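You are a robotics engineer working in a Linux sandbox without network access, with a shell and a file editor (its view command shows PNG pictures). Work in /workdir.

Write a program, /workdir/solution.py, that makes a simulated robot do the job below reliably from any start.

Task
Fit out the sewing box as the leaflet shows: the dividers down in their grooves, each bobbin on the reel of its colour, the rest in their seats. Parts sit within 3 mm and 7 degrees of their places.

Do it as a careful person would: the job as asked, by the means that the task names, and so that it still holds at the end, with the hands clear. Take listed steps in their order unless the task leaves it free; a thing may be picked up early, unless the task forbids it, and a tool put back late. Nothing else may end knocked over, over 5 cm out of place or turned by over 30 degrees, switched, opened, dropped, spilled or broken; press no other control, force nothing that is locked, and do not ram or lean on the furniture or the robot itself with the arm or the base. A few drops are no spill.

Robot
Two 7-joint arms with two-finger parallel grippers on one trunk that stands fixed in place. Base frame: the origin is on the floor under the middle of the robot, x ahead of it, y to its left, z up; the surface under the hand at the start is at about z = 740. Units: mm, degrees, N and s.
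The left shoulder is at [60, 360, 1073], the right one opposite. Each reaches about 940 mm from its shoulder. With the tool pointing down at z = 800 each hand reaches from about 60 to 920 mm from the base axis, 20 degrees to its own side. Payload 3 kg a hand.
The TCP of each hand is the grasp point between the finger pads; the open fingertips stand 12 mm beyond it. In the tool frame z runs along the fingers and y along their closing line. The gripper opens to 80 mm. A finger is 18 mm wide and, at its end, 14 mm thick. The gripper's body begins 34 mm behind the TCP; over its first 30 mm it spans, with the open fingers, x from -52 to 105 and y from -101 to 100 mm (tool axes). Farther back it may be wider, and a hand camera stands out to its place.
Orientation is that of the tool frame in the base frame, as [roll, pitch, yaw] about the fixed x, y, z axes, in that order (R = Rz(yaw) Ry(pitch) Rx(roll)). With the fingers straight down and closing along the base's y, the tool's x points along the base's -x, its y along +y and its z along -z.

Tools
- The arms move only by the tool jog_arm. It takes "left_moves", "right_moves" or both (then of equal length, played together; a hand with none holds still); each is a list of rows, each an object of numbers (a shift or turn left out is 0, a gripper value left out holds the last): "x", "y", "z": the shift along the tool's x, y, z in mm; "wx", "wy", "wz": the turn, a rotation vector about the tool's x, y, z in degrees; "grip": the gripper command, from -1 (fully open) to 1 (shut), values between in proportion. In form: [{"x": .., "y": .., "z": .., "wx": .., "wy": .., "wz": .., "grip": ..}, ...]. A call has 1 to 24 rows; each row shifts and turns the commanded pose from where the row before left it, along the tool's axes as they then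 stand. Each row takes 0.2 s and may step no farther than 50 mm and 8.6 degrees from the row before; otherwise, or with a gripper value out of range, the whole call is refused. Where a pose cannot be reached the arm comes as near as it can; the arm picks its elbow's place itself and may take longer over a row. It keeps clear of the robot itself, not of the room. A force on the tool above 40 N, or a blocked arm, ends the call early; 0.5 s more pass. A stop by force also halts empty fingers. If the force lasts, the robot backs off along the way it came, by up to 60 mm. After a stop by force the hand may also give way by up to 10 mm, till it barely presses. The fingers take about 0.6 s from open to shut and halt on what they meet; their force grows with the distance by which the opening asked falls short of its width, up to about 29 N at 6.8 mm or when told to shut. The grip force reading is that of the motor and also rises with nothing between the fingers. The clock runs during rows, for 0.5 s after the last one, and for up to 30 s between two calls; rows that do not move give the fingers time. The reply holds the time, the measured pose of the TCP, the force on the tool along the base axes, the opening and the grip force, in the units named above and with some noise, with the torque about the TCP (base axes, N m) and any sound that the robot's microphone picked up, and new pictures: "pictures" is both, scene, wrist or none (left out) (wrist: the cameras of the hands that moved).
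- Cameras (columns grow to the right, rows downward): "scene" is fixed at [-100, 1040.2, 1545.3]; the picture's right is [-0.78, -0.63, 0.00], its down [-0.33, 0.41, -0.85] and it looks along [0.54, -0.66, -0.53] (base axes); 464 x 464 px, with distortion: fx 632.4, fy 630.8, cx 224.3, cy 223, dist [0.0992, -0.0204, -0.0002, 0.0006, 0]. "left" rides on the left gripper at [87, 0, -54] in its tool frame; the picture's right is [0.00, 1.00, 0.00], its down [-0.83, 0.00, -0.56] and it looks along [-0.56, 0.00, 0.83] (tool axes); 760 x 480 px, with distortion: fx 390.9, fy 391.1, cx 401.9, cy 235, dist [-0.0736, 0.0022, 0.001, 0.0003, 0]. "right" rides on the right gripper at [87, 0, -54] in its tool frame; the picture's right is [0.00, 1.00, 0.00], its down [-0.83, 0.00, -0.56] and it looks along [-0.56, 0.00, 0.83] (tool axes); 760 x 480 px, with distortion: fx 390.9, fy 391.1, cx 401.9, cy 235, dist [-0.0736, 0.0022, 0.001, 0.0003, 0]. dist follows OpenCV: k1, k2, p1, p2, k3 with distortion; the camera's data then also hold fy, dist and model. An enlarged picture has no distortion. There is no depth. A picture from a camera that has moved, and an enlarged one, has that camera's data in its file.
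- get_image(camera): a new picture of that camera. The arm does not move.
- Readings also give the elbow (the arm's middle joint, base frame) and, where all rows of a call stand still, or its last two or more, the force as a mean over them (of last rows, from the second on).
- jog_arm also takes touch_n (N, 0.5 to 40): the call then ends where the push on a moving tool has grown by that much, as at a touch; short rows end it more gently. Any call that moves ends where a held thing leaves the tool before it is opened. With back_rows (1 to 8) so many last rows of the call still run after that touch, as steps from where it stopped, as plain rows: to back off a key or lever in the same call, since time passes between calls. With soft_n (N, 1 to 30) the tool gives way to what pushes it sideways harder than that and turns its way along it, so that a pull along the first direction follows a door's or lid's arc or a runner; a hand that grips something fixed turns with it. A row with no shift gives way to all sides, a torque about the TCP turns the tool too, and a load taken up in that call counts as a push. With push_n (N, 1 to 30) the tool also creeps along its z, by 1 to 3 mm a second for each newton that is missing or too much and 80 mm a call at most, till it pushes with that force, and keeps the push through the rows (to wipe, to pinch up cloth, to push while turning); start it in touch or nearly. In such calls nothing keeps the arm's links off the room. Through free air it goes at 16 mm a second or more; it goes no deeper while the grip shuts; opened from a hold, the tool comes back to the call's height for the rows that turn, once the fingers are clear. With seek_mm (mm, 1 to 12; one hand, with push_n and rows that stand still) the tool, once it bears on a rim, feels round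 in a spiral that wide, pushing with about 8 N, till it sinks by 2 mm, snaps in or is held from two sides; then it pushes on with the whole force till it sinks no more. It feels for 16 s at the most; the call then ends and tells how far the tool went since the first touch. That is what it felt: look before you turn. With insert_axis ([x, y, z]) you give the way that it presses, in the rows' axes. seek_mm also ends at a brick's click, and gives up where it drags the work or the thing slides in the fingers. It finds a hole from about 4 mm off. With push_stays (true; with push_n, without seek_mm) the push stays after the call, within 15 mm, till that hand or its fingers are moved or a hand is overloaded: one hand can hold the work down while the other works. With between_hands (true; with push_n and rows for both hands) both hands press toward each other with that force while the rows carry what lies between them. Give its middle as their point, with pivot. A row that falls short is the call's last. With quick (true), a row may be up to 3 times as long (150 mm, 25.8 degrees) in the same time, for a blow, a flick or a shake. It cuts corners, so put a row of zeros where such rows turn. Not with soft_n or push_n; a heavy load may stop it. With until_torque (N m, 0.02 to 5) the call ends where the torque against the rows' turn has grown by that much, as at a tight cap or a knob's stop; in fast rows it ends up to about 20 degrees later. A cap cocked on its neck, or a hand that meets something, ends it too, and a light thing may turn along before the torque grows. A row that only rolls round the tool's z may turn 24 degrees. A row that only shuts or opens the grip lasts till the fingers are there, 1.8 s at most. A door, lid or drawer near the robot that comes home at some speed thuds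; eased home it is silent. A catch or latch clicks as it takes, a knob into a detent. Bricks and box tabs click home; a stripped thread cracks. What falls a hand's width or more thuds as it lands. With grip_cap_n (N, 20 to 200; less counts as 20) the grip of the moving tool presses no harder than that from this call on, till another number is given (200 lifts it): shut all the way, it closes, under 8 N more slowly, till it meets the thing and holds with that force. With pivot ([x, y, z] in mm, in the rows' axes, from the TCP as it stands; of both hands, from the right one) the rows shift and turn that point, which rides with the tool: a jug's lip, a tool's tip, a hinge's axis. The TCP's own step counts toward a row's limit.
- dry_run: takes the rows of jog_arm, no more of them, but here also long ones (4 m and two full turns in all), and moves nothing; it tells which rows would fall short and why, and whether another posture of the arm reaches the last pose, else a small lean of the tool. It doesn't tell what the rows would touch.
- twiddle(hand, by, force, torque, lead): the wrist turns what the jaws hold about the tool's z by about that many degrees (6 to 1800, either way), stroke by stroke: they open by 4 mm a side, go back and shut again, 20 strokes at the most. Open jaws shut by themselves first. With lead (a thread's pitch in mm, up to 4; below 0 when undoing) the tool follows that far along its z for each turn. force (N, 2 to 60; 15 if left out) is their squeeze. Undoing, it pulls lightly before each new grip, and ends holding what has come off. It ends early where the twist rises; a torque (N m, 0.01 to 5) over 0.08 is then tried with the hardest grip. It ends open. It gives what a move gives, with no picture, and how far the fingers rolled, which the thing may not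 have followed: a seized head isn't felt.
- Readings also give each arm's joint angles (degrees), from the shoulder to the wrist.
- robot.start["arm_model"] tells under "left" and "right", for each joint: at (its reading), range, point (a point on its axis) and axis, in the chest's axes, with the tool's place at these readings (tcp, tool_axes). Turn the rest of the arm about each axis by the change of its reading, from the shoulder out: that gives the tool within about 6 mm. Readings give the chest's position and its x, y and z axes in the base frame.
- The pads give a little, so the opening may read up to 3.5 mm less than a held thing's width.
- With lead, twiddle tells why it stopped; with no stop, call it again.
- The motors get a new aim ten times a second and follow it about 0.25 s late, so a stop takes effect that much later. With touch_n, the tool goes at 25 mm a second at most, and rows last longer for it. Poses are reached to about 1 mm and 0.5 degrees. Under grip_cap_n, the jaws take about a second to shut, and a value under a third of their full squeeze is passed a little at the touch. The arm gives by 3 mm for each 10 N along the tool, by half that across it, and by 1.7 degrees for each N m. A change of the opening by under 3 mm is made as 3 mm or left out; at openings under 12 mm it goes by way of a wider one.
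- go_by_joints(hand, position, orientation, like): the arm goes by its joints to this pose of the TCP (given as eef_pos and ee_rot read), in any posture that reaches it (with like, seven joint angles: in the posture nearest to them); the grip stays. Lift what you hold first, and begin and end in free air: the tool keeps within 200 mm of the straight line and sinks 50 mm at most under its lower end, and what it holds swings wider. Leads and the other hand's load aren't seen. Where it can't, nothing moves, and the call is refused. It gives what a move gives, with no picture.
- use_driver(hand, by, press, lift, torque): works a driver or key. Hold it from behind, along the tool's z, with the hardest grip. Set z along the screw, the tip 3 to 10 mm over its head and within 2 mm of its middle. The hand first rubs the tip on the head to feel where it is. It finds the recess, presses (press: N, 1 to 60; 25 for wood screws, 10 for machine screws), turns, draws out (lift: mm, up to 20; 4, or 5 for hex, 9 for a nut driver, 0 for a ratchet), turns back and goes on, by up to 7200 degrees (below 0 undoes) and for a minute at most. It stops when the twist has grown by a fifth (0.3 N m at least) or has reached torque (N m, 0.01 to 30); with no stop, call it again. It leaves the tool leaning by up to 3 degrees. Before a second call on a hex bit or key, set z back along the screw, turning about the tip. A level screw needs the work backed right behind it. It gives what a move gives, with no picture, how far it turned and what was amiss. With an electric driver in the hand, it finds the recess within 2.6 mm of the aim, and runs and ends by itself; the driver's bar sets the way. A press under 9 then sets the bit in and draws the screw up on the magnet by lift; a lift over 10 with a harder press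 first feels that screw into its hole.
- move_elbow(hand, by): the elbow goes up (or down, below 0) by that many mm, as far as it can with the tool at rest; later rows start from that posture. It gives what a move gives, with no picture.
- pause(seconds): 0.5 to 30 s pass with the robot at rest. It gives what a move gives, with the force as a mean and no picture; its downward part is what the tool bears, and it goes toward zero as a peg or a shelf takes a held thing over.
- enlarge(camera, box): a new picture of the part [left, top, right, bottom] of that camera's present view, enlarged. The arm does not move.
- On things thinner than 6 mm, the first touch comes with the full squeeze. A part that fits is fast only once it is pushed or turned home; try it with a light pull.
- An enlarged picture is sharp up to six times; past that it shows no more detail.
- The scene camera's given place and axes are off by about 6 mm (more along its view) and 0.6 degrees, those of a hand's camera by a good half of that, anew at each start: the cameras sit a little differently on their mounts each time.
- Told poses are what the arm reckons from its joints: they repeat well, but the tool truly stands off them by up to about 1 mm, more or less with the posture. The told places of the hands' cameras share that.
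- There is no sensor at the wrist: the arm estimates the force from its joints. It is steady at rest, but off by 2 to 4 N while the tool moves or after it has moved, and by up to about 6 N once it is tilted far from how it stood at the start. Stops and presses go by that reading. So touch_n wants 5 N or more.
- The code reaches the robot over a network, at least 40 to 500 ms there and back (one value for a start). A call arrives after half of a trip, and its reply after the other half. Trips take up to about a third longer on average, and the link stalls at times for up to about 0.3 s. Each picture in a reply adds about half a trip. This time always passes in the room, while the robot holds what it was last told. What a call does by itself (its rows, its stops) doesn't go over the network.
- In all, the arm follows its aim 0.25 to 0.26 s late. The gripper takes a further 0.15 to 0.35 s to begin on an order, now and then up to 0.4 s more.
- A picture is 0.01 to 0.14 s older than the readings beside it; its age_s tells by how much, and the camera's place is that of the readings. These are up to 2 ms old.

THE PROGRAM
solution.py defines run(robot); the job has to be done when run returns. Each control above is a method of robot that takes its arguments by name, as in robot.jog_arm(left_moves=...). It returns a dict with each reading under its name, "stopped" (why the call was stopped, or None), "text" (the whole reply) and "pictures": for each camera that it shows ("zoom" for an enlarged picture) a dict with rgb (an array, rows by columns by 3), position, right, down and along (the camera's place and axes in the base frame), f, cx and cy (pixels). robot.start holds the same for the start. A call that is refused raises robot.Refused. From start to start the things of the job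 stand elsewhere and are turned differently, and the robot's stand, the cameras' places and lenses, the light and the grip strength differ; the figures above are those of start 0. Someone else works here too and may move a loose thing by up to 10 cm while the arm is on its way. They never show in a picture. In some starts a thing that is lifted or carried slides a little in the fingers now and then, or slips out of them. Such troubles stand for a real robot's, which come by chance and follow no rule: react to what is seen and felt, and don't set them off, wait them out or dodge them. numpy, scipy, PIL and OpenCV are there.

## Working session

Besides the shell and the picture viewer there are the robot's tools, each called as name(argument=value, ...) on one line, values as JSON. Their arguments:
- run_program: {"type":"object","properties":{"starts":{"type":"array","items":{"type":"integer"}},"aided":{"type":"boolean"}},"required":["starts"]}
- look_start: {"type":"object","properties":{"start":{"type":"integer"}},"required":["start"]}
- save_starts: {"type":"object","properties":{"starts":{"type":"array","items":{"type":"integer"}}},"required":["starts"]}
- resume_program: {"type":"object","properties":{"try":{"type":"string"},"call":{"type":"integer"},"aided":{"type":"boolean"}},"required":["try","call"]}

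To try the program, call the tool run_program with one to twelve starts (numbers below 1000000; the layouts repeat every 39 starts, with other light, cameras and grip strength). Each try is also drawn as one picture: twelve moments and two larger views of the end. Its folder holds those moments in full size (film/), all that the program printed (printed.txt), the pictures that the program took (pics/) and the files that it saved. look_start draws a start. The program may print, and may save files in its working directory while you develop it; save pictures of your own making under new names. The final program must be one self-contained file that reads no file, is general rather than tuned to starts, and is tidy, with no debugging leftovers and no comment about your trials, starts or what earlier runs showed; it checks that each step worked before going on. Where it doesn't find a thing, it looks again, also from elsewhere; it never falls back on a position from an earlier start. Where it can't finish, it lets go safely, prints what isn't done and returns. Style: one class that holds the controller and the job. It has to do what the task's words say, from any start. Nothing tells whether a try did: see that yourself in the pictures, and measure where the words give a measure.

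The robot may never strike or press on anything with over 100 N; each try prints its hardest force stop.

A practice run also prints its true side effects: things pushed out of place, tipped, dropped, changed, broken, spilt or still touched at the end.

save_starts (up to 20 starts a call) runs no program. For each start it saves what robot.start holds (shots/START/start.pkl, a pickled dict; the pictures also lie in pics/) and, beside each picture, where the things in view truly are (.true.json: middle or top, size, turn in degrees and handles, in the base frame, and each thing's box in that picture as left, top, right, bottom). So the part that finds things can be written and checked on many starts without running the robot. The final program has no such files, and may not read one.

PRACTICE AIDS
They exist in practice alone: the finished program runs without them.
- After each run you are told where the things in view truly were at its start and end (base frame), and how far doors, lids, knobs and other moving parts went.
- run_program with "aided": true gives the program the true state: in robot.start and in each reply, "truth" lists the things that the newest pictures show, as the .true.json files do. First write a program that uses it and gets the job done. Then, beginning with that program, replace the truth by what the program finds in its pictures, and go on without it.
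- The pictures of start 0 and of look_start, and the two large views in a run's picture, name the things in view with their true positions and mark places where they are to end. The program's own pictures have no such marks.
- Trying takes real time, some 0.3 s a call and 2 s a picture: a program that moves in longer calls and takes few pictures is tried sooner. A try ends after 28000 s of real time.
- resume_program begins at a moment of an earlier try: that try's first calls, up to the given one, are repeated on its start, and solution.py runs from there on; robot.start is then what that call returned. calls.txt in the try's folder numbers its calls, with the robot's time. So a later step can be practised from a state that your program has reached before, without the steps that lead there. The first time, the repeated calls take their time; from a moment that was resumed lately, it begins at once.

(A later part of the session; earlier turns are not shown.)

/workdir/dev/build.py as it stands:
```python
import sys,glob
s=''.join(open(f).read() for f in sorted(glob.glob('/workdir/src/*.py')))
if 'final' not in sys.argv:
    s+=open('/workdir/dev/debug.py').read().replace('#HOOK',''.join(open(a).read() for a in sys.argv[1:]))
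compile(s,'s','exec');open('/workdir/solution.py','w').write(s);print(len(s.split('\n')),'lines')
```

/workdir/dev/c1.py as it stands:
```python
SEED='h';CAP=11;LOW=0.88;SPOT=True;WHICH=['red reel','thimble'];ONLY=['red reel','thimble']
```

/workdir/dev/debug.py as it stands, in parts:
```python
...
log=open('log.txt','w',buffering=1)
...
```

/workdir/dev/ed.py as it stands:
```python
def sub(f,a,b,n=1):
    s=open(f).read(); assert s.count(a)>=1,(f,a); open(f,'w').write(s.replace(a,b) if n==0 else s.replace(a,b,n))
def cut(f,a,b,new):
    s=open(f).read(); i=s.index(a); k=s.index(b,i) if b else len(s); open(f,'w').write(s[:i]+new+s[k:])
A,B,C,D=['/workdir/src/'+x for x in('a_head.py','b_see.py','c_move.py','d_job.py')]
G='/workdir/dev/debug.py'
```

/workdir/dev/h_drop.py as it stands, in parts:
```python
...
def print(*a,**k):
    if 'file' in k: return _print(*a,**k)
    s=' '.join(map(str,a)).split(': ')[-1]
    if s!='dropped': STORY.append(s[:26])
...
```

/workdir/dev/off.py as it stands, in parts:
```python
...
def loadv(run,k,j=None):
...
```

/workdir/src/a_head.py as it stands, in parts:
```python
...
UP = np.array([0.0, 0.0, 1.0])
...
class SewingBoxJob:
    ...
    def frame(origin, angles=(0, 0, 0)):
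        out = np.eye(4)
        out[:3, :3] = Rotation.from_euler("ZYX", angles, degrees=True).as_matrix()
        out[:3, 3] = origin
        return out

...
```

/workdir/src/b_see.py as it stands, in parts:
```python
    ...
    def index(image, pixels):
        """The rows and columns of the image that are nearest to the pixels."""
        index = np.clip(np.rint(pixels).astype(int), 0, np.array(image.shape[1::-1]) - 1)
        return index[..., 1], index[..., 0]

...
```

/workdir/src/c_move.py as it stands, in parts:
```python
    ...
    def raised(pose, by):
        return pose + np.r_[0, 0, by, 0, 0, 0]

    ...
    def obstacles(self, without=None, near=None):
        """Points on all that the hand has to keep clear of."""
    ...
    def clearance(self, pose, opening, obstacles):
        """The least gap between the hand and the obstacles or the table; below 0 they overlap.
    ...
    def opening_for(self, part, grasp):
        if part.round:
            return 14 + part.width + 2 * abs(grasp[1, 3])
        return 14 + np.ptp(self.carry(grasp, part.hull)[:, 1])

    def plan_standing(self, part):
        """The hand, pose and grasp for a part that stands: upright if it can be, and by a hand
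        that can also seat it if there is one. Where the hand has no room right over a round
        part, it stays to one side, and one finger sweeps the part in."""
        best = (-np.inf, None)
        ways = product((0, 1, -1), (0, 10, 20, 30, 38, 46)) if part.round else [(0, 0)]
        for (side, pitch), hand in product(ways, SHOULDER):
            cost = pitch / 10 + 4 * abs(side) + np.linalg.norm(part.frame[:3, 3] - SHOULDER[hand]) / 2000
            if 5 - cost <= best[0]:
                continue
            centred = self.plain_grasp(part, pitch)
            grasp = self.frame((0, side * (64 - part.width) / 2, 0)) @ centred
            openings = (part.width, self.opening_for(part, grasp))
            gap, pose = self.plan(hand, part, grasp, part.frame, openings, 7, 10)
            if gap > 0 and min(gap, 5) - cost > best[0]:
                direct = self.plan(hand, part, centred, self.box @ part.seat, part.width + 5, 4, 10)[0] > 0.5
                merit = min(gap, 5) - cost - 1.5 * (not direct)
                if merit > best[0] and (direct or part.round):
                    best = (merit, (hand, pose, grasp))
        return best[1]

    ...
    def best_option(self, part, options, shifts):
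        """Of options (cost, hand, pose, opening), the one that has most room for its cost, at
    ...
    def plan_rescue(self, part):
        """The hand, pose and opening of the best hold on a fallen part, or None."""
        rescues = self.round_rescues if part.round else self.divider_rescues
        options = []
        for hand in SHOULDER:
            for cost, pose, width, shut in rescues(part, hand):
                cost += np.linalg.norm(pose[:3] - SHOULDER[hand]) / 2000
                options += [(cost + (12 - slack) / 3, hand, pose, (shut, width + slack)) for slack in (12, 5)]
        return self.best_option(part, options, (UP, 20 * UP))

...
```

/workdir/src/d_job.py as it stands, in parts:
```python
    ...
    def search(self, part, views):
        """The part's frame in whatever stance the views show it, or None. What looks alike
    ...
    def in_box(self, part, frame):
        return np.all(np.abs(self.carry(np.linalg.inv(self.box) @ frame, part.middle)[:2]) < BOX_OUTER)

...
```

```bash
cd /workdir; grep -n "DROP thimble" runs/043_start5/log.txt; awk '/DROP thimble/{f=1} f' runs/043_start5/log.txt | grep -v "align refine\|align check_box\|align find_box" | sed -n 10,60p | cut -c1-210
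```

```text
392:    DROP thimble 1
#221 t649.0 l n15  p[511.5, 158.9, 995.8] r[179.9, -9.2, 78.6] F[-1.4, -2.3, -2.4] T[0.39, -0.04, -0.09] w79.9  
#222 t660.8 l n24  p[505.6, 99.7, 916.3] r[179.9, -22.1, -141.1] F[1.2, -0.8, -0.1] T[0.1, 0.17, -0.16] w79.9  
#223 t661.8 l n1  p[505.6, 99.6, 916.4] r[179.9, -22.1, -141.1] F[1.3, -0.8, -0.2] T[0.09, 0.18, -0.16] w79.9  
#224 t665.7 l n15  p[507.4, 90.4, 916.9] r[-179.7, -22.0, 148.8] F[0.6, 2.1, -0.8] T[-0.17, 0.17, -0.08] w79.9  
#225 t669.7 l n15  p[498.0, 85.6, 916.6] r[-179.7, -22.0, 78.8] F[0.7, -0.4, 0.5] T[0.22, 0.18, -0.02] w79.9  
    found thimble [499.  94. 764.] tilt 0
#226 t682.6 l n22  p[501.7, 71.9, 831.3] r[-179.9, 0.4, -175.3] F[-0.2, -1.8, -1.5] T[0.16, -0.04, -0.06] w79.9  
      align pinpoint [1.23 0.16 0.   0.   0.   0.  ] 0.97
      take thimble left [500.93  71.63 771.     4.71  -0.     0.  ] 78.0
#227 t684.0 l n2  p[501.3, 71.7, 816.1] r[-179.8, -0.1, -175.3] F[0.4, -0.5, 1.4] T[0.12, 0.03, 0.04] w79.9  
#228 t687.7 l n14 {'touch_n': 8} p[501.1, 71.2, 772.0] r[-179.9, 0.0, -175.3] F[0.7, -0.7, 0.2] T[0.02, 0.11, -0.03] w79.9  
#229 t693.4 l n1  p[501.4, 72.6, 772.1] r[179.7, 0.0, -175.2] F[-0.7, -0.1, -0.4] T[0.53, -0.04, 0.0] w28.3  
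#230 t694.8 l n1  p[500.6, 71.5, 771.9] r[-179.8, 0.2, -175.2] F[0.1, -1.2, -0.9] T[0.15, 0.01, -0.07] w34.2  
#231 t696.3 l n4  p[500.7, 71.4, 841.6] r[-179.8, 0.2, -175.2] F[0.6, 0.3, -2.0] T[-0.01, 0.03, 0.08] w34.2  
#232 t700.6 l n13  p[454.9, 144.9, 1015.0] r[179.7, -8.9, -129.4] F[-1.1, -0.3, -1.0] T[0.07, -0.09, -0.07] w79.9  
#233 t704.5 l n15  p[432.4, 228.2, 1013.8] r[-179.8, -9.0, 160.8] F[1.0, -2.4, -0.2] T[0.41, 0.04, -0.19] w79.9  
#234 t708.4 l n15  p[503.6, 278.8, 1013.7] r[179.7, -9.0, 90.7] F[-1.4, -1.0, 1.1] T[0.12, -0.06, -0.08] w79.9  
    box moved [ 0. -4.  0.]
#235 t715.3 l n22  p[445.9, 52.6, 995.9] r[179.7, -9.2, -141.4] F[1.1, -0.7, -1.4] T[0.1, 0.15, -0.16] w79.9  
#236 t719.3 l n15  p[441.9, 129.6, 996.5] r[180.0, -8.7, 148.9] F[-1.2, -1.7, -0.1] T[0.22, -0.06, -0.18] w79.9  
#237 t723.2 l n15  p[512.3, 159.8, 995.9] r[180.0, -9.3, 78.8] F[-0.6, -1.7, -1.8] T[0.24, -0.04, -0.06] w79.9  
#238 t735.5 l n24  p[455.0, 43.6, 907.4] r[-179.7, 1.1, -142.7] F[0.2, -0.1, 0.6] T[0.09, 0.09, 0.09] w79.9  
#239 t739.5 l n15  p[452.8, 109.2, 907.2] r[179.9, 0.9, 147.5] F[0.8, -1.9, -1.2] T[0.13, 0.07, -0.09] w79.9  
#240 t743.4 l n15  p[514.1, 134.2, 906.5] r[-180.0, 0.7, 77.2] F[-0.8, -0.8, -0.8] T[0.19, -0.09, 0.05] w79.9  
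    found thimble [501.  78. 763.] tilt 0
    drag
#241 t757.5 l n22  p[487.9, 126.6, 815.7] r[-179.7, 20.0, -175.1] F[-0.9, 0.6, -0.1] T[0.06, -0.13, -0.12] w79.9  
#242 t762.8 l n23 {'touch_n': 7} p[488.8, 125.7, 787.1] r[-179.6, 20.0, -175.1] F[-0.2, -0.8, 2.1] T[0.19, -0.03, 0.09] w79.9 row 23 (left hand): touch 
#243 t763.7 l n1  p[488.7, 125.7, 786.9] r[-179.5, 20.0, -175.0] F[-0.6, 1.1, 6.6] T[-0.12, -0.07, 0.14] w79.7  
#244 t766.9 l n12 {'touch_n': 15} p[445.6, 138.5, 784.9] r[180.0, 20.0, -175.2] F[1.9, 0.7, -1.5] T[-0.09, 0.1, -0.03] w79.9  
#245 t768.3 l n3  p[445.5, 139.2, 834.5] r[-180.0, 19.9, -175.2] F[1.0, -1.0, -3.4] T[0.21, 0.01, 0.03] w79.9  
#246 t772.9 l n19  p[399.5, 519.1, 1051.7] r[179.7, 0.0, 180.0] F[-0.6, -1.3, -0.2] T[0.13, -0.09, 0.01] w79.9  
#247 t773.9 l n1  p[399.8, 518.7, 1050.0] r[179.7, 0.0, 180.0] F[-1.2, -0.6, 0.0] T[0.07, -0.16, -0.02] w79.9  
    by joints left [3.5, -32.7, -27.3, 150.5, -16.5, 60.3, -11.7]
#248 t776.2 l n0 {'hand': 'left', 'position': (400, 520, 1050), 'orientation': (180, 0, 180), 'like': [13.9, -10.8, 5.6, 133.8, 1.2, 57.0, 18.6]} p[400.1, 520.1, 1049.4] r[-179.9, 0.0, -180.0] F[-0.5, -0.9, -0.
#249 t780.4 l n17  p[454.6, 140.9, 1014.1] r[-180.0, -8.9, -130.0] F[-0.1, 0.2, -0.9] T[-0.04, 0.0, -0.2] w79.9  
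#250 t784.3 l n15  p[433.3, 225.4, 1014.0] r[-179.8, -9.1, 160.1] F[1.4, -2.2, -0.4] T[0.23, 0.18, -0.13] w79.9  
#251 t788.3 l n15  p[504.0, 275.4, 1014.1] r[179.8, -9.5, 90.2] F[-0.5, -1.0, -0.2] T[0.23, 0.0, -0.09] w79.9  
#252 t795.1 l n22  p[447.0, 37.2, 995.2] r[-179.8, -8.9, -142.7] F[0.9, -1.2, 0.9] T[0.03, 0.06, -0.02] w79.9  
#253 t799.0 l n15  p[444.9, 114.9, 995.8] r[179.9, -9.1, 147.3] F[-1.7, -1.4, -0.5] T[0.15, -0.21, -0.1] w79.9  
#254 t803.0 l n15  p[516.0, 143.3, 996.0] r[180.0, -9.1, 77.6] F[-0.5, -1.0, 0.1] T[0.18, -0.1, -0.14] w79.9  
#255 t815.0 l n23  p[456.7, 68.3, 914.1] r[179.9, -8.9, -143.3] F[-0.2, -0.1, -0.4] T[-0.01, 0.05, -0.08] w79.9  
#256 t819.0 l n15  p[456.1, 101.2, 913.9] r[-179.9, -9.2, 146.9] F[1.2, -1.7, -1.6] T[0.18, 0.25, 0.02] w79.9  
#257 t822.9 l n15  p[486.6, 113.9, 914.1] r[179.8, -9.1, 76.9] F[-2.2, 1.0, 0.7] T[-0.2, -0.15, -0.1] w79.9  
    found thimble [481.  86. 762.] tilt 90
      take thimble left [ 480.52   85.71  775.4  -105.03    0.      0.  ] 28.3
#258 t833.2 l n9  p[480.2, 85.7, 820.5] r[-180.0, -0.1, 75.0] F[-1.3, -0.9, -0.1] T[-0.01, -0.08, -0.01] w28.8  
#259 t836.8 l n14 {'touch_n': 8} p[480.8, 85.9, 776.3] r[-180.0, -0.1, 75.0] F[0.3, 1.1, 1.1] T[-0.04, 0.02, 0.04] w28.8  
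#260 t838.1 l n1  p[480.8, 85.9, 776.3] r[-180.0, -0.1, 75.0] F[0.3, 1.1, 1.1] T[-0.04, 0.02, 0.04] w22.9  
#261 t839.3 l n2  p[480.6, 86.0, 820.7] r[-180.0, -0.1, 75.0] F[-0.4, -0.6, -1.2] T[0.1, 0.01, -0.05] w22.9  
    set_down
```

```bash
cd /workdir; PYTHONPATH=dev python3 - <<'EOF'
from ed import *
sub(C,'''            openings = (part.width, self.opening_for(part, grasp))
''','''            openings = (0 if side else part.width, self.opening_for(part, grasp))
''')
EOF
echo "SEED='g';CAP=13;LOW=0.88;SPOT=True;WHICH=['red bobbin','green bobbin','blue bobbin','thimble'];ONLY=['divider','reel','bobbin','thimble']" > dev/c1.py; python3 dev/build.py dev/h_drop.py dev/c1.py
```

```text
1911 lines
```

run_program(starts=[1,6,11,36,14,25], aided=true)

```text
start 1: the program ran to its end; ended at 2725 s after 742 calls; force stops 0; side effects: none; picture: runs/044_start1/film.png
truly, at the start (base frame, mm): sewing box middle [481.0, 147.0, 774.0], turned 135.0 degrees; long divider middle [642.0, 419.0, 759.0], turned 17.0 degrees; short divider middle [653.0, 385.0, 759.0], turned 17.0 degrees; short divider middle [663.0, 350.0, 759.0], turned 17.0 degrees; red cotton reel middle [779.0, -217.0, 760.0], turned 47.0 degrees; red bobbin middle [732.0, 7.0, 746.0], turned 70.0 degrees; yellow cotton reel middle [591.0, -44.0, 760.0], turned 90.0 degrees; yellow bobbin middle [567.0, -100.0, 746.0], turned -61.0 degrees; green cotton reel middle [563.0, -277.0, 760.0], turned 117.0 degrees; green bobbin middle [347.0, -47.0, 746.0], turned 34.0 degrees; blue cotton reel middle [714.0, 205.0, 760.0], turned -114.0 degrees; blue bobbin middle [691.0, -4.0, 746.0], turned 17.0 degrees; purple cotton reel middle [625.0, -184.0, 760.0], turned -22.0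 degrees; purple bobbin middle [710.0, 79.0, 746.0], turned 58.0 degrees; needle tube middle [545.0, -53.0, 772.0], turned 46.0 degrees; round tape measure middle [485.0, -226.0, 750.0], turned -85.0 degrees
truly, at the end (base frame, mm): sewing box middle [481.0, 147.0, 774.0], turned 135.0 degrees; long divider middle [481.0, 147.0, 765.0], turned -45.0 degrees; short divider middle [513.0, 115.0, 765.0], turned -135.0 degrees; short divider middle [450.0, 179.0, 765.0], turned -135.0 degrees; red cotton reel middle [531.0, 42.0, 772.0], turned -67.0 degrees; yellow cotton reel middle [501.0, 70.0, 772.0], turned 49.0 degrees; yellow bobbin middle [501.0, 71.0, 798.0], turned -1.0 degrees; green cotton reel middle [468.0, 105.0, 772.0], turned -136.0 degrees; green bobbin middle [468.0, 104.0, 798.0], turned 71.0 degrees; blue cotton reel middle [405.0, 167.0, 772.0], turned -124.0 degrees; blue bobbin middle [406.0, 167.0, 798.0], turned 42.0 degrees; purple cotton reel middle [360.0, 300.0, 760.0], turned 123.0 degrees; purple bobbin middle [320.0, 99.0, 746.0], turned 82.0 degrees; needle tube middle [545.0, -53.0, 772.0], turned 46.0 degrees; round tape measure middle [485.0, -226.0, 750.0], turned -85.0 degrees; tomato pincushion middle [795.0, -131.0, 762.0], turned 85.0 degrees
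#143 red bobbin ok 184 @-88,50,17/9 drag @-82,62,17/0 drag @-93,61,17/0 take_out sd @-93,61,17/0 drag @-95,51,17/0 drag @-101,62,17/0 take_out sd @-101,62,16/0 drag @-93,55,17/0 sd @-158,159,5/0
#337 green bobbin ok 53 @0,35,22/90 sd @3,154,5/0
#390 blue bobbin ok 125 @89,64,17/0 drag @78,60,17/0 drag @90,60,17/0 the fingers met something  @90,60,17/0 take_out sd @89,61,17/0 sd @-2,146,5/0
#525 thimble FAIL 217 @105,-14,22/90 drag @108,-14,20/90 drag @109,-26,20/90 drag @110,-18,22/90 take_out take_out sd sd @110,-16,21/90 drag @109,-21,20/90 drag @111,-29,22/90 the fingers met something  @110,-28,20/90 the fingers met something  @111,-28,20/89 drag @111,-23,22/90 drag @111,-23,22/90 drag @111,-22,22/90 drag @110,-28,20/89 the fingers

start 6: the program ran to its end; ended at 2313 s after 610 calls; force stops 0; side effects: none; picture: runs/044_start6/film.png
truly, at the start (base frame, mm): sewing box middle [683.0, 180.0, 774.0], turned -177.0 degrees; long divider middle [623.0, 438.0, 759.0], turned -23.0 degrees; short divider middle [609.0, 405.0, 759.0], turned -23.0 degrees; short divider middle [595.0, 372.0, 759.0], turned -23.0 degrees; red cotton reel middle [473.0, 110.0, 760.0], turned 59.0 degrees; red bobbin middle [808.0, -196.0, 746.0], turned -179.0 degrees; yellow cotton reel middle [863.0, 122.0, 760.0], turned -122.0 degrees; yellow bobbin middle [592.0, -83.0, 746.0], turned 50.0 degrees; green cotton reel middle [812.0, -279.0, 760.0], turned -161.0 degrees; green bobbin middle [642.0, -70.0, 746.0], turned 116.0 degrees; blue cotton reel middle [906.0, -163.0, 760.0], turned -55.0 degrees; blue bobbin middle [793.0, -72.0, 746.0], turned 167.0 degrees; purple cotton reel middle [491.0, -249.0, 760.0], turned -130.0 degrees; purple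 bobbin middle [737.0, -6.0, 746.0], turned 127.0 degrees; needle tube middle [736.0, -236.0, 772.0], turned 39.0 degrees; round tape measure middle [454.0, -183.0, 750.0], turned -111.0 degrees
truly, at the end (base frame, mm): sewing box middle [684.0, 178.0, 774.0], turned -177.0 degrees; long divider middle [684.0, 178.0, 765.0], turned 3.0 degrees; short divider middle [729.0, 181.0, 765.0], turned -87.0 degrees; short divider middle [639.0, 176.0, 765.0], turned -87.0 degrees; red cotton reel middle [795.0, 145.0, 772.0], turned 74.0 degrees; red bobbin middle [796.0, 145.0, 798.0], turned 161.0 degrees; yellow cotton reel middle [755.0, 142.0, 772.0], turned 68.0 degrees; yellow bobbin middle [755.0, 142.0, 798.0], turned 40.0 degrees; green cotton reel middle [706.0, 140.0, 772.0], turned 75.0 degrees; green bobbin middle [706.0, 139.0, 798.0], turned 84.0 degrees; blue cotton reel middle [619.0, 134.0, 772.0], turned -74.0 degrees; purple cotton reel middle [578.0, 132.0, 772.0], turned -109.0 degrees; purple bobbin middle [577.0, 132.0, 798.0], turned 118.0 degrees; needle tube middle [736.0, -236.0, 772.0], turned 39.0 degrees; round tape measure middle [454.0, -183.0, 750.0], turned -111.0 degrees; tomato pincushion middle [720.0, -319.0, 762.0], turned -139.0 degrees
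#36 first short divider ok 18 SLID short [0.2 0.9 2.3] 2 insert stopped at 2.7
#129 red bobbin ok 65 sd @-88,43,57/0 it is not where it was @-88,43,57/0 it is not where it was @-88,43,57/0
#205 green bobbin ok 67 @3,12,22/90 sd @30,134,9/90 sd @32,136,5/0
#272 blue bobbin ok 182 @64,59,22/90 drag @74,66,21/90 drag @70,65,22/89 take_out sd @70,65,22/90 drag @71,64,22/90 drag @65,64,22/90 take_out sd @65,64,22/90 drag @93,64,22/90 sd @181,126,5/0
#465 thimble ok 145 @116,-20,22/90 drag @109,-17,21/90 drag @110,-24,22/90 the fingers met something  @110,-26,21/90 the fingers met something  @110,-24,21/90 drag @102,-22,22/90 sd @198,-64,10/90 sd @213,-47,11/0

start 11: the program ran to its end; ended at 1814 s after 485 calls; force stops 0; side effects: none; picture: runs/044_start11/film.png
truly, at the start (base frame, mm): sewing box middle [522.0, 308.0, 774.0], turned -8.0 degrees; long divider middle [575.0, 526.0, 759.0], turned -8.0 degrees; short divider middle [570.0, 490.0, 759.0], turned -8.0 degrees; short divider middle [565.0, 455.0, 759.0], turned -8.0 degrees; red cotton reel middle [699.0, 89.0, 760.0], turned -174.0 degrees; red bobbin middle [535.0, 51.0, 746.0], turned 3.0 degrees; yellow cotton reel middle [765.0, -148.0, 760.0], turned 41.0 degrees; yellow bobbin middle [695.0, -184.0, 746.0], turned -78.0 degrees; green cotton reel middle [538.0, 6.0, 760.0], turned -146.0 degrees; green bobbin middle [684.0, 171.0, 746.0], turned 24.0 degrees; blue cotton reel middle [631.0, -57.0, 760.0], turned 133.0 degrees; blue bobbin middle [527.0, 107.0, 746.0], turned 145.0 degrees; purple cotton reel middle [474.0, -4.0, 760.0], turned 73.0 degrees; purple bobbin middle [753.0, 26.0, 746.0], turned -135.0 degrees; needle tube middle [755.0, 88.0, 772.0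], turned 8.0 degrees; round tape measure middle [602.0, 51.0, 750.0], turned -127.0 degrees
truly, at the end (base frame, mm): sewing box middle [527.0, 309.0, 774.0], turned -7.0 degrees; long divider middle [527.0, 309.0, 765.0], turned -7.0 degrees; short divider middle [482.0, 314.0, 765.0], turned 83.0 degrees; short divider middle [571.0, 303.0, 765.0], turned 83.0 degrees; green cotton reel middle [511.0, 351.0, 772.0], turned -109.0 degrees; green bobbin middle [511.0, 351.0, 798.0], turned 64.0 degrees; blue cotton reel middle [599.0, 340.0, 772.0], turned 168.0 degrees; blue bobbin middle [598.0, 341.0, 798.0], turned -160.0 degrees; purple cotton reel middle [639.0, 336.0, 772.0], turned 97.0 degrees; purple bobbin middle [640.0, 336.0, 798.0], turned 142.0 degrees; needle tube middle [755.0, 88.0, 772.0], turned 8.0 degrees; round tape measure middle [602.0, 51.0, 750.0], turned -127.0 degrees; tomato pincushion middle [458.0, -196.0, 762.0], turned -140.0 degrees; steel thimble middle [609.0, 260.0, 764.0], turned 132.0 degrees; divider holder middle [570.0, 490.0, 747.0], turned -98.0 degrees; felt carrot middle [413.0, -469.0, 798.0], turned -90.0 degrees
#58 second short divider ok 22 SLID short [-0.2  0.6  3.5] 
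#91 yellow reel ok 23 sd
#145 red bobbin ok 68 @-99,16,15/0 drag @-88,18,16/0 sd @-104,139,5/0
#226 green bobbin ok 51 @-39,32,46/90 sd @-101,143,5/0
#277 blue bobbin ok 51 @99,15,17/0 sd @198,21,5/0 SLID blue bobbin [ 2.9 -0.9 
#342 thimble ok 143 @107,-54,23/0 the fingers met something  @108,-54,23/0 the fingers met something  @107,-54,23/0 drag @113,-50,23/0 the fingers met something  @112,-50,23/0 the fingers met something  box moved [2. 1. 0.] @111,-51,23/0 drag @113,-39,23/0 sd @87,-140,11/0

start 36: the program ran to its end; ended at 1947 s after 533 calls; force stops 0; side effects: none; picture: runs/044_start36/film.png
truly, at the start (base frame, mm): sewing box middle [511.0, 183.0, 774.0], turned 5.0 degrees; long divider middle [735.0, 452.0, 759.0], turned -19.0 degrees; short divider middle [723.0, 418.0, 759.0], turned -19.0 degrees; short divider middle [712.0, 383.0, 759.0], turned -19.0 degrees; red cotton reel middle [569.0, -131.0, 760.0], turned 174.0 degrees; red bobbin middle [767.0, 170.0, 746.0], turned -150.0 degrees; yellow cotton reel middle [792.0, -156.0, 760.0], turned -2.0 degrees; yellow bobbin middle [782.0, -270.0, 746.0], turned -12.0 degrees; green cotton reel middle [547.0, -70.0, 760.0], turned -121.0 degrees; green bobbin middle [870.0, -141.0, 746.0], turned -49.0 degrees; blue cotton reel middle [677.0, -86.0, 760.0], turned -179.0 degrees; blue bobbin middle [645.0, -203.0, 746.0], turned 83.0 degrees; purple cotton reel middle [645.0, -38.0, 760.0], turned 155.0 degrees; purple bobbin middle [712.0, 78.0, 746.0], turned 126.0 degrees; needle tube middle [728.0, -66.0, 772.0], turned -9.0 degrees; round tape measure middle [567.0, -230.0, 750.0], turned -35.0 degrees
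truly, at the end (base frame, mm): sewing box middle [512.0, 183.0, 774.0], turned 5.0 degrees; long divider middle [512.0, 183.0, 765.0], turned -175.0 degrees; short divider middle [467.0, 179.0, 765.0], turned -85.0 degrees; short divider middle [557.0, 188.0, 765.0], turned -85.0 degrees; blue cotton reel middle [577.0, 229.0, 772.0], turned 162.0 degrees; blue bobbin middle [577.0, 229.0, 798.0], turned 89.0 degrees; purple cotton reel middle [617.0, 233.0, 772.0], turned -179.0 degrees; purple bobbin middle [616.0, 233.0, 798.0], turned 136.0 degrees; needle tube middle [728.0, -66.0, 772.0], turned -9.0 degrees; round tape measure middle [567.0, -230.0, 750.0], turned -35.0 degrees; tomato pincushion middle [426.0, -9.0, 762.0], turned 135.0 degrees; steel thimble middle [603.0, 153.0, 764.0], turned 115.0 degrees; felt carrot middle [463.0, -569.0, 798.0], turned -90.0 degrees; divider holder middle [723.0, 418.0, 747.0], turned -109.0 degrees; leaflet middle [934.0, 118.0, 873.0], turned -92.0 degrees; blue picket middle [562.0, -574.0, 791.0], turned -90.0 degrees
#18 long divider ok 89 SLID long [-0.4  0.7 10.7] 0 !row 5 (left hand): the held it slipped out of the fing @0,-55,39/87 sd !row 10 (left hand): the hel it slipped out of the fing @83,-133,3/99 sd @-73,-257,3/79 pass_over
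#125 second short divider ok 20 SLID short [ 3.  -0.  -0.5]  SLID short [ 3.4  0.3 -0.4] 
#206 red bobbin ok 66 @-83,62,16/0 drag @-95,64,17/0 sd @-59,142,5/0
#284 green bobbin ok 33 @-45,26,43/0
#317 blue bobbin ok 141 @53,13,22/90 drag @52,13,22/90 drag @68,13,17/0 take_out sd @68,13,17/0 drag @74,22,17/0 drag @84,19,17/0 sd @35,-146,5/0
#468 thimble ok 65 @65,-57,23/0 drag @66,-46,23/0 sd @34,-146,11/0

start 14: the program ran to its end; ended at 1209 s after 382 calls; force stops 0; side effects: none; picture: runs/044_start14/film.png
truly, at the start (base frame, mm): sewing box middle [695.0, 200.0, 774.0], turned -82.0 degrees; long divider middle [662.0, 470.0, 759.0], turned -23.0 degrees; short divider middle [648.0, 437.0, 759.0], turned -23.0 degrees; short divider middle [634.0, 404.0, 759.0], turned -23.0 degrees; red cotton reel middle [509.0, 196.0, 760.0], turned 135.0 degrees; red bobbin middle [525.0, 119.0, 746.0], turned 77.0 degrees; yellow cotton reel middle [618.0, -163.0, 760.0], turned -158.0 degrees; yellow bobbin middle [734.0, -16.0, 746.0], turned -135.0 degrees; green cotton reel middle [555.0, -141.0, 760.0], turned -146.0 degrees; green bobbin middle [489.0, -159.0, 746.0], turned -87.0 degrees; blue cotton reel middle [927.0, -141.0, 760.0], turned 43.0 degrees; blue bobbin middle [780.0, -152.0, 746.0], turned 165.0 degrees; purple cotton reel middle [718.0, -106.0, 760.0], turned -89.0 degrees; purple bobbin middle [580.0, -33.0, 746.0], turned 49.0 degrees; needle tube middle [516.0, -254.0, 772.0], turned 125.0 degrees; round tape measure middle [837.0, -84.0, 750.0], turned -115.0 degrees
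truly, at the end (base frame, mm): sewing box middle [696.0, 200.0, 774.0], turned -82.0 degrees; long divider middle [695.0, 200.0, 765.0], turned -82.0 degrees; short divider middle [689.0, 244.0, 765.0], turned 8.0 degrees; short divider middle [702.0, 155.0, 765.0], turned 8.0 degrees; red cotton reel middle [720.0, 313.0, 772.0], turned 90.0 degrees; red bobbin middle [720.0, 314.0, 798.0], turned -131.0 degrees; yellow cotton reel middle [726.0, 272.0, 772.0], turned 178.0 degrees; yellow bobbin middle [726.0, 272.0, 798.0], turned -104.0 degrees; green cotton reel middle [732.0, 226.0, 772.0], turned -168.0 degrees; green bobbin middle [733.0, 225.0, 798.0], turned -48.0 degrees; blue cotton reel middle [745.0, 138.0, 772.0], turned -11.0 degrees; blue bobbin middle [745.0, 137.0, 798.0], turned -172.0 degrees; purple cotton reel middle [751.0, 97.0, 772.0], turned 32.0 degrees; purple bobbin middle [751.0, 97.0, 798.0], turned 80.0 degrees; needle tube middle [516.0, -254.0, 772.0], turned 125.0 degrees; round tape measure middle [837.0, -84.0, 750.0], turned -115.0 degrees
#40 first short divider ok 25 SLID short [0.7 0.3 3.2] 4
#115 blue reel ok 25 sd
#150 red bobbin ok 31 @-74,146,5/0
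#191 green bobbin ok 49 @8,16,16/0 sd @-81,-147,5/0
#240 blue bobbin ok 82 sd @-4,16,22/89 sd @-81,-153,10/90 sd @-79,-145,5/0
#332 thimble ok 50 @105,-59,23/0 sd @142,-136,11/0

start 25: the program ran to its end; ended at 1420 s after 435 calls; force stops 0; side effects: none; picture: runs/044_start25/film.png
truly, at the start (base frame, mm): sewing box middle [565.0, 236.0, 774.0], turned -83.0 degrees; long divider middle [555.0, 501.0, 759.0], turned -2.0 degrees; short divider middle [554.0, 465.0, 759.0], turned -2.0 degrees; short divider middle [553.0, 429.0, 759.0], turned -2.0 degrees; red cotton reel middle [444.0, 1.0, 760.0], turned -178.0 degrees; red bobbin middle [739.0, 198.0, 746.0], turned -123.0 degrees; yellow cotton reel middle [629.0, -44.0, 760.0], turned -2.0 degrees; yellow bobbin middle [682.0, -203.0, 746.0], turned 15.0 degrees; green cotton reel middle [460.0, -111.0, 760.0], turned -145.0 degrees; green bobbin middle [426.0, 243.0, 746.0], turned 138.0 degrees; blue cotton reel middle [363.0, -117.0, 760.0], turned 57.0 degrees; blue bobbin middle [683.0, -94.0, 746.0], turned 122.0 degrees; purple cotton reel middle [583.0, 53.0, 760.0], turned -56.0 degrees; purple bobbin middle [667.0, 41.0, 746.0], turned 118.0 degrees; needle tube middle [525.0, 3.0, 772.0], turned 75.0 degrees; round tape measure middle [840.0, -79.0, 750.0], turned 165.0 degrees
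truly, at the end (base frame, mm): sewing box middle [565.0, 235.0, 774.0], turned -83.0 degrees; long divider middle [564.0, 235.0, 765.0], turned -83.0 degrees; short divider middle [559.0, 279.0, 765.0], turned 7.0 degrees; short divider middle [570.0, 190.0, 765.0], turned 7.0 degrees; red cotton reel middle [592.0, 348.0, 772.0], turned 157.0 degrees; red bobbin middle [591.0, 347.0, 798.0], turned -48.0 degrees; yellow cotton reel middle [597.0, 307.0, 772.0], turned -33.0 degrees; yellow bobbin middle [596.0, 307.0, 798.0], turned 29.0 degrees; green cotton reel middle [602.0, 260.0, 772.0], turned -154.0 degrees; green bobbin middle [602.0, 259.0, 798.0], turned -70.0 degrees; blue cotton reel middle [613.0, 172.0, 772.0], turned 103.0 degrees; blue bobbin middle [613.0, 172.0, 798.0], turned 16.0 degrees; purple cotton reel middle [618.0, 131.0, 772.0], turned -66.0 degrees; purple bobbin middle [618.0, 131.0, 798.0], turned 118.0 degrees; needle tube middle [525.0, 3.0, 772.0], turned 75.0 degrees; round tape measure middle [840.0, -79.0, 750.0], turned 165.0 degrees
#127 red bobbin ok 63 @-84,17,22/90 the fingers met something  @-83,18,22/90 sd @-149,135,5/0
#190 yellow bobbin ok 23 sd
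#213 green bobbin ok 83 @1,51,22/45 drag @5,60,22/90 drag @-3,59,22/90 sd @-132,155,5/0
#296 blue bobbin ok 99 @89,15,22/89 the fingers met something  @89,15,22/89 the fingers met something  @89,15,22/90 drag @86,13,21/89 sd @85,-136,5/0
#405 thimble ok 30 @95,-58,23/0
```

```bash
cd /workdir; cp -r src src_v11; for s in 1 6 11 25; do echo == $s; grep -v "align" runs/044_start$s/log.txt | grep -A3 -E "^      take .*(thimble|bobbin)|^    drag" | grep -B3 -E "touch *$" | grep -E "take|drag|touch *$" | cut -c1-150 | tail -22; done | sed 's/T\[[^]]*\]//; s/r\[[^]]*\]//'
```

```text
== 1
#579 t2029.9 l n23 {'touch_n': 7} p[447.6, 283.3, 784.7]  F[-0.6, 0.4, 1.6]  w79.8 row 21 (left hand): touch
    drag
#621 t2193.4 l n23 {'touch_n': 7} p[413.8, 235.4, 785.0]  F[-0.7, -0.1, 1.9]  w0.0 row 22 (left hand): touc
    drag
#635 t2258.4 l n23 {'touch_n': 7} p[421.6, 237.7, 784.8]  F[-0.6, -0.5, 1.7]  w0.0 row 19 (left hand): touch 
      take thimble left [429.67 242.21 773.66 -14.66  30.     0.  ] 31.8
#650 t2321.4 l n14 {'touch_n': 8} p[430.0, 241.9, 787.3]  F[-0.9, 0.3, 1.1]  w31.6 row 9 (left hand): touch
#651 t2322.9 l n11 {'touch_n': 12} p[430.7, 241.7, 786.3]  F[-0.1, 0.7, 1.2]  w31.6 row 5 (left hand): tou
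      take thimble left [431.28 241.93 766.93  -4.57  20.     0.  ] 32.9
#664 t2383.4 l n14 {'touch_n': 8} p[431.1, 241.3, 787.1]  F[-1.1, -0.2, 0.5]  w33.0 row 7 (left hand): touch 
#665 t2384.8 l n16 {'touch_n': 12} p[431.1, 241.1, 787.0]  F[-1.0, -0.4, -0.9]  w33.0 row 4 (left hand): to
    drag
#681 t2457.2 l n23 {'touch_n': 7} p[425.0, 292.9, 785.0]  F[-1.0, 0.4, 0.5]  w79.8 row 21 (left hand): touc
    drag
#696 t2523.1 l n23 {'touch_n': 7} p[422.2, 287.6, 784.7]  F[-0.8, 2.1, 1.7]  w79.8 row 21 (left hand): touc
    drag
#710 t2587.4 l n23 {'touch_n': 7} p[421.7, 287.8, 785.0]  F[-2.1, 0.5, 2.6]  w79.8 row 22 (left hand): touc
    drag
#724 t2655.6 l n23 {'touch_n': 7} p[419.5, 287.9, 785.2]  F[-0.2, 1.4, 1.0]  w79.8 row 21 (left hand): touch
      take thimble left [431.56 242.8  766.72  -4.74  20.     0.  ] 32.9
#739 t2720.8 l n14 {'touch_n': 8} p[432.6, 243.2, 787.1]  F[-1.7, 0.1, 1.7]  w32.8 row 7 (left hand): touch
#740 t2722.3 l n16 {'touch_n': 12} p[432.7, 243.3, 787.1]  F[-1.2, 0.1, 1.6]  w32.8 row 5 (left hand): touc
== 6
    drag
#297 t1033.3 l n23 {'touch_n': 7} p[621.7, 160.1, 784.3]  F[-1.3, 2.1, 0.1]  w79.4 row 23 (left hand): tou
    drag
#311 t1099.3 l n23 {'touch_n': 7} p[609.3, 155.6, 784.2]  F[-1.2, 1.3, 0.5]  w79.7 row 23 (left hand): tou
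    drag
#344 t1240.5 l n23 {'touch_n': 7} p[612.5, 156.0, 784.5]  F[-1.2, 2.2, -0.9]  w79.7 row 23 (left hand): t
    drag
#358 t1305.9 l n23 {'touch_n': 7} p[615.6, 157.0, 784.2]  F[-2.4, 2.5, -1.0]  w79.7 row 23 (left hand): to
    drag
#391 t1449.6 l n23 {'touch_n': 7} p[620.2, 109.9, 784.4]  F[-2.4, 1.5, -0.3]  w0.0 row 23 (left hand): touc
    drag
#487 t1787.4 l n23 {'touch_n': 7} p[565.6, 238.4, 784.7]  F[-2.0, 1.6, 2.7]  w79.7 row 23 (left hand): touc
    drag
#501 t1853.7 l n23 {'touch_n': 7} p[573.0, 190.5, 785.2]  F[-1.4, 1.8, 0.9]  w0.0 row 23 (left hand): touch 
      take thimble left [580.4  204.75 770.76  43.22  30.     0.  ] 33.0
#516 t1922.8 l n14 {'touch_n': 8} p[580.8, 205.1, 786.3]  F[-0.2, 1.3, -1.6]  w33.1 row 9 (left hand): tou
      take thimble left [577.06 202.25 773.01  43.29  30.     0.  ] 33.2
#531 t1990.2 l n14 {'touch_n': 8} p[577.5, 201.8, 788.5]  F[-2.0, 1.2, 1.2]  w33.1 row 9 (left hand): touc
#532 t1992.2 l n12 {'touch_n': 12} p[577.6, 202.0, 788.3]  F[-3.3, 0.8, 0.4]  w33.1 row 5 (left hand): to
== 11
    drag
#168 t565.0 l n23 {'touch_n': 7} p[473.3, 328.6, 775.3]  F[-0.5, -0.5, 0.0]  w79.6 row 22 (left hand): touch 
      take thimble left [618.02 245.73 777.96 -57.77 -10.     0.  ] 32.8
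#368 t1287.4 l n14 {'touch_n': 8} p[618.2, 246.2, 789.2]  F[-0.3, -1.3, 0.8]  w33.2 row 10 (left hand): touc
#369 t1289.6 l n9 {'touch_n': 12} p[618.2, 245.9, 788.9]  F[-1.5, -1.5, 1.4]  w33.2 row 6 (left hand): touch 
      take thimble left [619.35 246.13 777.42 -57.5  -10.     0.  ] 32.7
#382 t1357.3 l n14 {'touch_n': 8} p[619.3, 246.2, 788.7]  F[0.3, -1.2, 0.7]  w32.3 row 9 (left hand): touch 
#383 t1359.5 l n9 {'touch_n': 12} p[619.6, 246.4, 788.4]  F[-0.7, -1.4, 2.0]  w32.1 row 7 (left hand): touch 
    drag
#396 t1430.7 l n23 {'touch_n': 7} p[629.2, 194.8, 787.5]  F[-1.1, -1.5, 1.9]  w80.1 row 23 (left hand): touc
      take thimble left [622.56 250.32 776.36 -47.48 -20.     0.  ] 32.8
#411 t1500.2 l n14 {'touch_n': 8} p[623.0, 250.7, 787.7]  F[1.1, 0.4, -0.2]  w33.0 row 9 (left hand): touch 
#412 t1502.3 l n9 {'touch_n': 12} p[622.5, 250.2, 787.3]  F[0.2, -0.7, -0.8]  w33.0 row 6 (left hand): touch 
      take thimble left [624.13 251.53 775.87 -46.96 -20.     0.  ] 32.8
#425 t1569.5 l n14 {'touch_n': 8} p[624.0, 252.0, 787.2]  F[-0.2, -0.3, 0.9]  w33.0 row 10 (left hand): touch
#426 t1571.7 l n9 {'touch_n': 12} p[624.0, 252.2, 787.1]  F[-0.6, -0.8, 1.9]  w33.0 row 6 (left hand): touch 
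    drag
#439 t1641.8 l n23 {'touch_n': 7} p[629.1, 197.2, 786.7]  F[-1.0, -1.5, 0.1]  w80.1 row 23 (left hand): touch 
== 25
      take red bobbin left [571.61 319.84 770.18   7.16 -10.     0.  ] 33.9
#149 t443.4 l n14 {'touch_n': 8} p[572.2, 320.1, 803.2]  F[-0.4, 0.6, 1.1]  w33.5 row 5 (left hand): touch 
#150 t445.2 l n24 {'touch_n': 12} p[572.3, 320.2, 803.2]  F[-0.6, 0.6, 0.7]  w33.5 row 6 (left hand): touch
    drag
#236 t724.0 l n23 {'touch_n': 7} p[570.8, 238.6, 787.6]  F[1.5, 1.0, 0.7]  w79.9 row 21 (left hand): touch 
    drag
#253 t795.6 l n23 {'touch_n': 7} p[673.3, 244.7, 784.2]  F[1.1, 1.9, 2.2]  w79.9 row 23 (left hand): touch 
      take blue bobbin left [ 592.38  147.66  767.95 -172.87   10.      0.  ] 34.4
#323 t1037.7 l n14 {'touch_n': 8} p[592.5, 147.8, 803.0]  F[0.9, 1.0, 0.6]  w34.2 row 5 (left hand): touch 
#324 t1039.4 l n24 {'touch_n': 12} p[592.6, 147.7, 803.0]  F[1.6, 0.2, 0.3]  w34.2 row 6 (left hand): touch 
      take blue bobbin left [ 592.47  147.83  768.26 -172.87   10.      0.  ] 34.4
#338 t1100.9 l n14 {'touch_n': 8} p[592.3, 148.4, 802.9]  F[3.2, 0.9, 2.2]  w34.0 row 4 (left hand): touch 
#339 t1102.6 l n24 {'touch_n': 12} p[592.5, 148.1, 802.9]  F[2.5, 2.1, 3.0]  w34.0 row 5 (left hand): touch 
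    drag
#353 t1164.6 l n23 {'touch_n': 7} p[636.3, 163.9, 784.7]  F[1.8, 0.0, 2.5]  w79.9 row 23 (left hand): touch 
```

```bash
cd /workdir; cd dev; cat > t62.py <<'EOF'
from off import *
import os
# replay rescue plans of run 044: which of the takes that stopped are still planned?
for d in sorted(glob.glob('/workdir/runs/044_*')):
    run=d.split('/')[-1];L=open(d+'/log.txt').read().split('\n');k=None
    for i,l in enumerate(L):
        if l.startswith('#') and os.path.exists(f'{d}/v{int(l.split()[0][1:]):03d}.pkl'): k=int(l.split()[0][1:])
        if l.startswith('    found') and L[i+1].startswith('      take') and 'divider' not in l:
            name=l[10:l.index('[')].strip()
            j,v=loadv(run,k-2);vs=[v]+[loadv(run,q,j)[1] for q in(k-1,k)];p=j.P[name];j.held=None
            p.frame=j.search(p,vs)
            if p.frame is None or not j.in_box(p,p.frame): continue
            stopped=any(x.rstrip().endswith('touch') for x in L[i+2:i+5])
            t=time.time();pl=j.plan_rescue(p);t=time.time()-t
            obs=j.obstacles(p,near=p.frame[:3,3])
            print(run[9:],k,name,'STOP' if stopped else 'ok',L[i+1][L[i+1].index('['):].replace('  ',' '),'->',None if pl is None else (pl[1].round(),round(min(j.clearance(j.raised(pl[1],z),pl[2],obs) for z in range(1,45,2)),1)),round(t),flush=True)
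EOF
cd ..; PYTHONPATH=dev python3 - <<'EOF'
from ed import *
sub(C,'return self.best_option(part, options, (UP, 20 * UP))','return self.best_option(part, options, np.arange(1, 40, 5)[:, None] * UP)')
EOF
cd dev; python3 t62.py
```

```text
1 275 red bobbin ok [507.66 38.29 770.33 45.02 -10.   0. ] 33 -> (array([508.,  38., 770.,  45., -10.,   0.]), np.float64(0.5)) 2
1 358 green bobbin ok [ 455.03 121.65 770.18 -224.99  10.   0. ] 26 -> None 3
1 442 blue bobbin STOP [ 373.77 164.14 770.65 -134.96  10.   0. ] 33 -> None 5
1 476 blue bobbin ok [ 373.74 163.75 770.39 -134.89  10.   0. ] 33 -> None 4
1 648 thimble STOP [429.67 242.21 773.66 -14.66 30.   0. ] 31.8 -> (array([433., 241., 773., -15.,  20.,   0.]), np.float64(0.4)) 2
1 662 thimble STOP [431.28 241.93 766.93 -4.57 20.   0. ] 32.9 -> (array([434., 240., 769., -15.,  30.,   0.]), np.float64(-0.1)) 2
1 737 thimble STOP [431.56 242.8 766.72 -4.74 20.   0. ] 32.9 -> (array([433., 241., 770., -15.,  20.,   0.]), np.float64(-0.1)) 2
11 180 red bobbin ok [437.08 335.66 769.69 82.27 -10.   0. ] 33 -> (array([437., 332., 770., -98.,   0.,   0.]), np.float64(0.5)) 3
11 248 green bobbin ok [487.94 345.31 790.55 12.24  0.   0. ] 33.2 -> (array([488., 345., 791.,  12.,   0.,   0.]), np.float64(1.5)) 1
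11 297 blue bobbin ok [623.81 307.7 770.65 -97.73 10.   0. ] 26 -> (array([624., 308., 771., -98.,  10.,   0.]), np.float64(0.1)) 3
11 366 thimble STOP [618.02 245.73 777.96 -57.77 -10.   0. ] 32.8 -> (array([619., 244., 774., -58.,   0.,   0.]), np.float64(1.4)) 2
11 380 thimble STOP [619.35 246.13 777.42 -57.5 -10.   0. ] 32.7 -> (array([621., 244., 779., -57.,   0.,   0.]), np.float64(1.6)) 2
11 409 thimble STOP [622.56 250.32 776.36 -47.48 -20.   0. ] 32.8 -> (array([625., 247., 774., -37.,   0.,   0.]), np.float64(1.4)) 2
11 423 thimble STOP [624.13 251.53 775.87 -46.96 -20.   0. ] 32.8 -> (array([626., 248., 774., -37.,   0.,   0.]), np.float64(0.9)) 2
11 452 thimble ok [ 636.03 256.1  774.2 -196.57  0.   0. ] 32.8 -> (array([ 636.,  256.,  779., -187.,    0.,    0.]), np.float64(6.2)) 1
14 211 green bobbin ok [ 711.38 193.15 769.74 -172.06  10.   0. ] 26 -> (array([ 711.,  193.,  770., -172.,   10.,    0.]), np.float64(1.1)) 2
14 273 blue bobbin ok [ 710.35 206.37 770.18 -172.09  10.   0. ] 32.7 -> (array([ 710.,  206.,  770., -172.,   10.,    0.]), np.float64(0.4)) 3
14 354 thimble ok [658.77 93.37 776.36 37.92 20.   0. ] 25.8 -> (array([656.,  91., 774.,  38.,   0.,   0.]), np.float64(0.7)) 2
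25 147 red bobbin STOP [571.61 319.84 770.18  7.16 -10.   0. ] 33.9 -> None 3
25 161 red bobbin ok [567.27 319.29 766.5  7.15  0.   0. ] 33.8 -> (array([567., 319., 766.,   7.,   0.,   0.]), np.float64(0.0)) 1
25 265 green bobbin ok [ 629.69 245.95 770.11 -172.86  0.   0. ] 35.5 -> (array([ 630.,  246.,  770., -173.,    0.,    0.]), np.float64(0.6)) 3
25 321 blue bobbin STOP [ 592.38 147.66 767.95 -172.87  10.   0. ] 34.4 -> (array([ 591.,  147.,  770., -173.,   10.,    0.]), np.float64(1.1)) 3
25 336 blue bobbin STOP [ 592.47 147.83 768.26 -172.87  10.   0. ] 34.4 -> (array([ 591.,  148.,  771., -173.,   10.,    0.]), np.float64(1.1)) 3
25 366 blue bobbin ok [589.85 149.89 769.97  7.15  0.   0. ] 35.0 -> (array([ 590.,  150.,  770., -173.,    0.,    0.]), np.float64(1.3)) 3
36 240 red bobbin ok [410.99 238.81 770.53 -84.92  0.   0. ] 33 -> (array([411., 239., 771., -85.,   0.,   0.]), np.float64(0.1)) 3
36 416 blue bobbin ok [595.07 203.83 770.85 95.08  0.   0. ] 33 -> (array([595., 204., 771.,  95.,   0.,   0.]), np.float64(1.5)) 2
36 504 thimble ok [ 587.74 145.87 779.41 -144.93  0.   0. ] 32.8 -> (array([ 588.,  146.,  779., -145.,    0.,    0.]), np.float64(2.1)) 1
6 184 red bobbin ok [774.63 139.65 805.77 -16.85 -0.   0. ] 35.0 -> (array([ 775.,  140.,  808., -187.,   20.,    0.]), np.float64(7.3)) 1
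6 225 green bobbin ok [680.92 166.36 775.3 -86.85  0.   0. ] 25.2 -> (array([681., 166., 775., -87.,   0.,   0.]), np.float64(1.1)) 2
6 403 blue bobbin ok [593.72 108.62 766.5  93.22  0.   0. ] 33.8 -> (array([594., 109., 766.,  93.,   0.,   0.]), np.float64(0.7)) 1
6 513 thimble STOP [580.4 204.75 770.76 43.22 30.   0. ] 33.0 -> (array([580., 205., 771.,  43.,  30.,   0.]), np.float64(-0.4)) 1
6 529 thimble STOP [577.06 202.25 773.01 43.29 30.   0. ] 33.2 -> None 1
6 561 thimble ok [580.55 194.19 775.11 -86.56  0.   0. ] 28.3 -> (array([581., 194., 775., -87.,   0.,   0.]), np.float64(0.6)) 1
```

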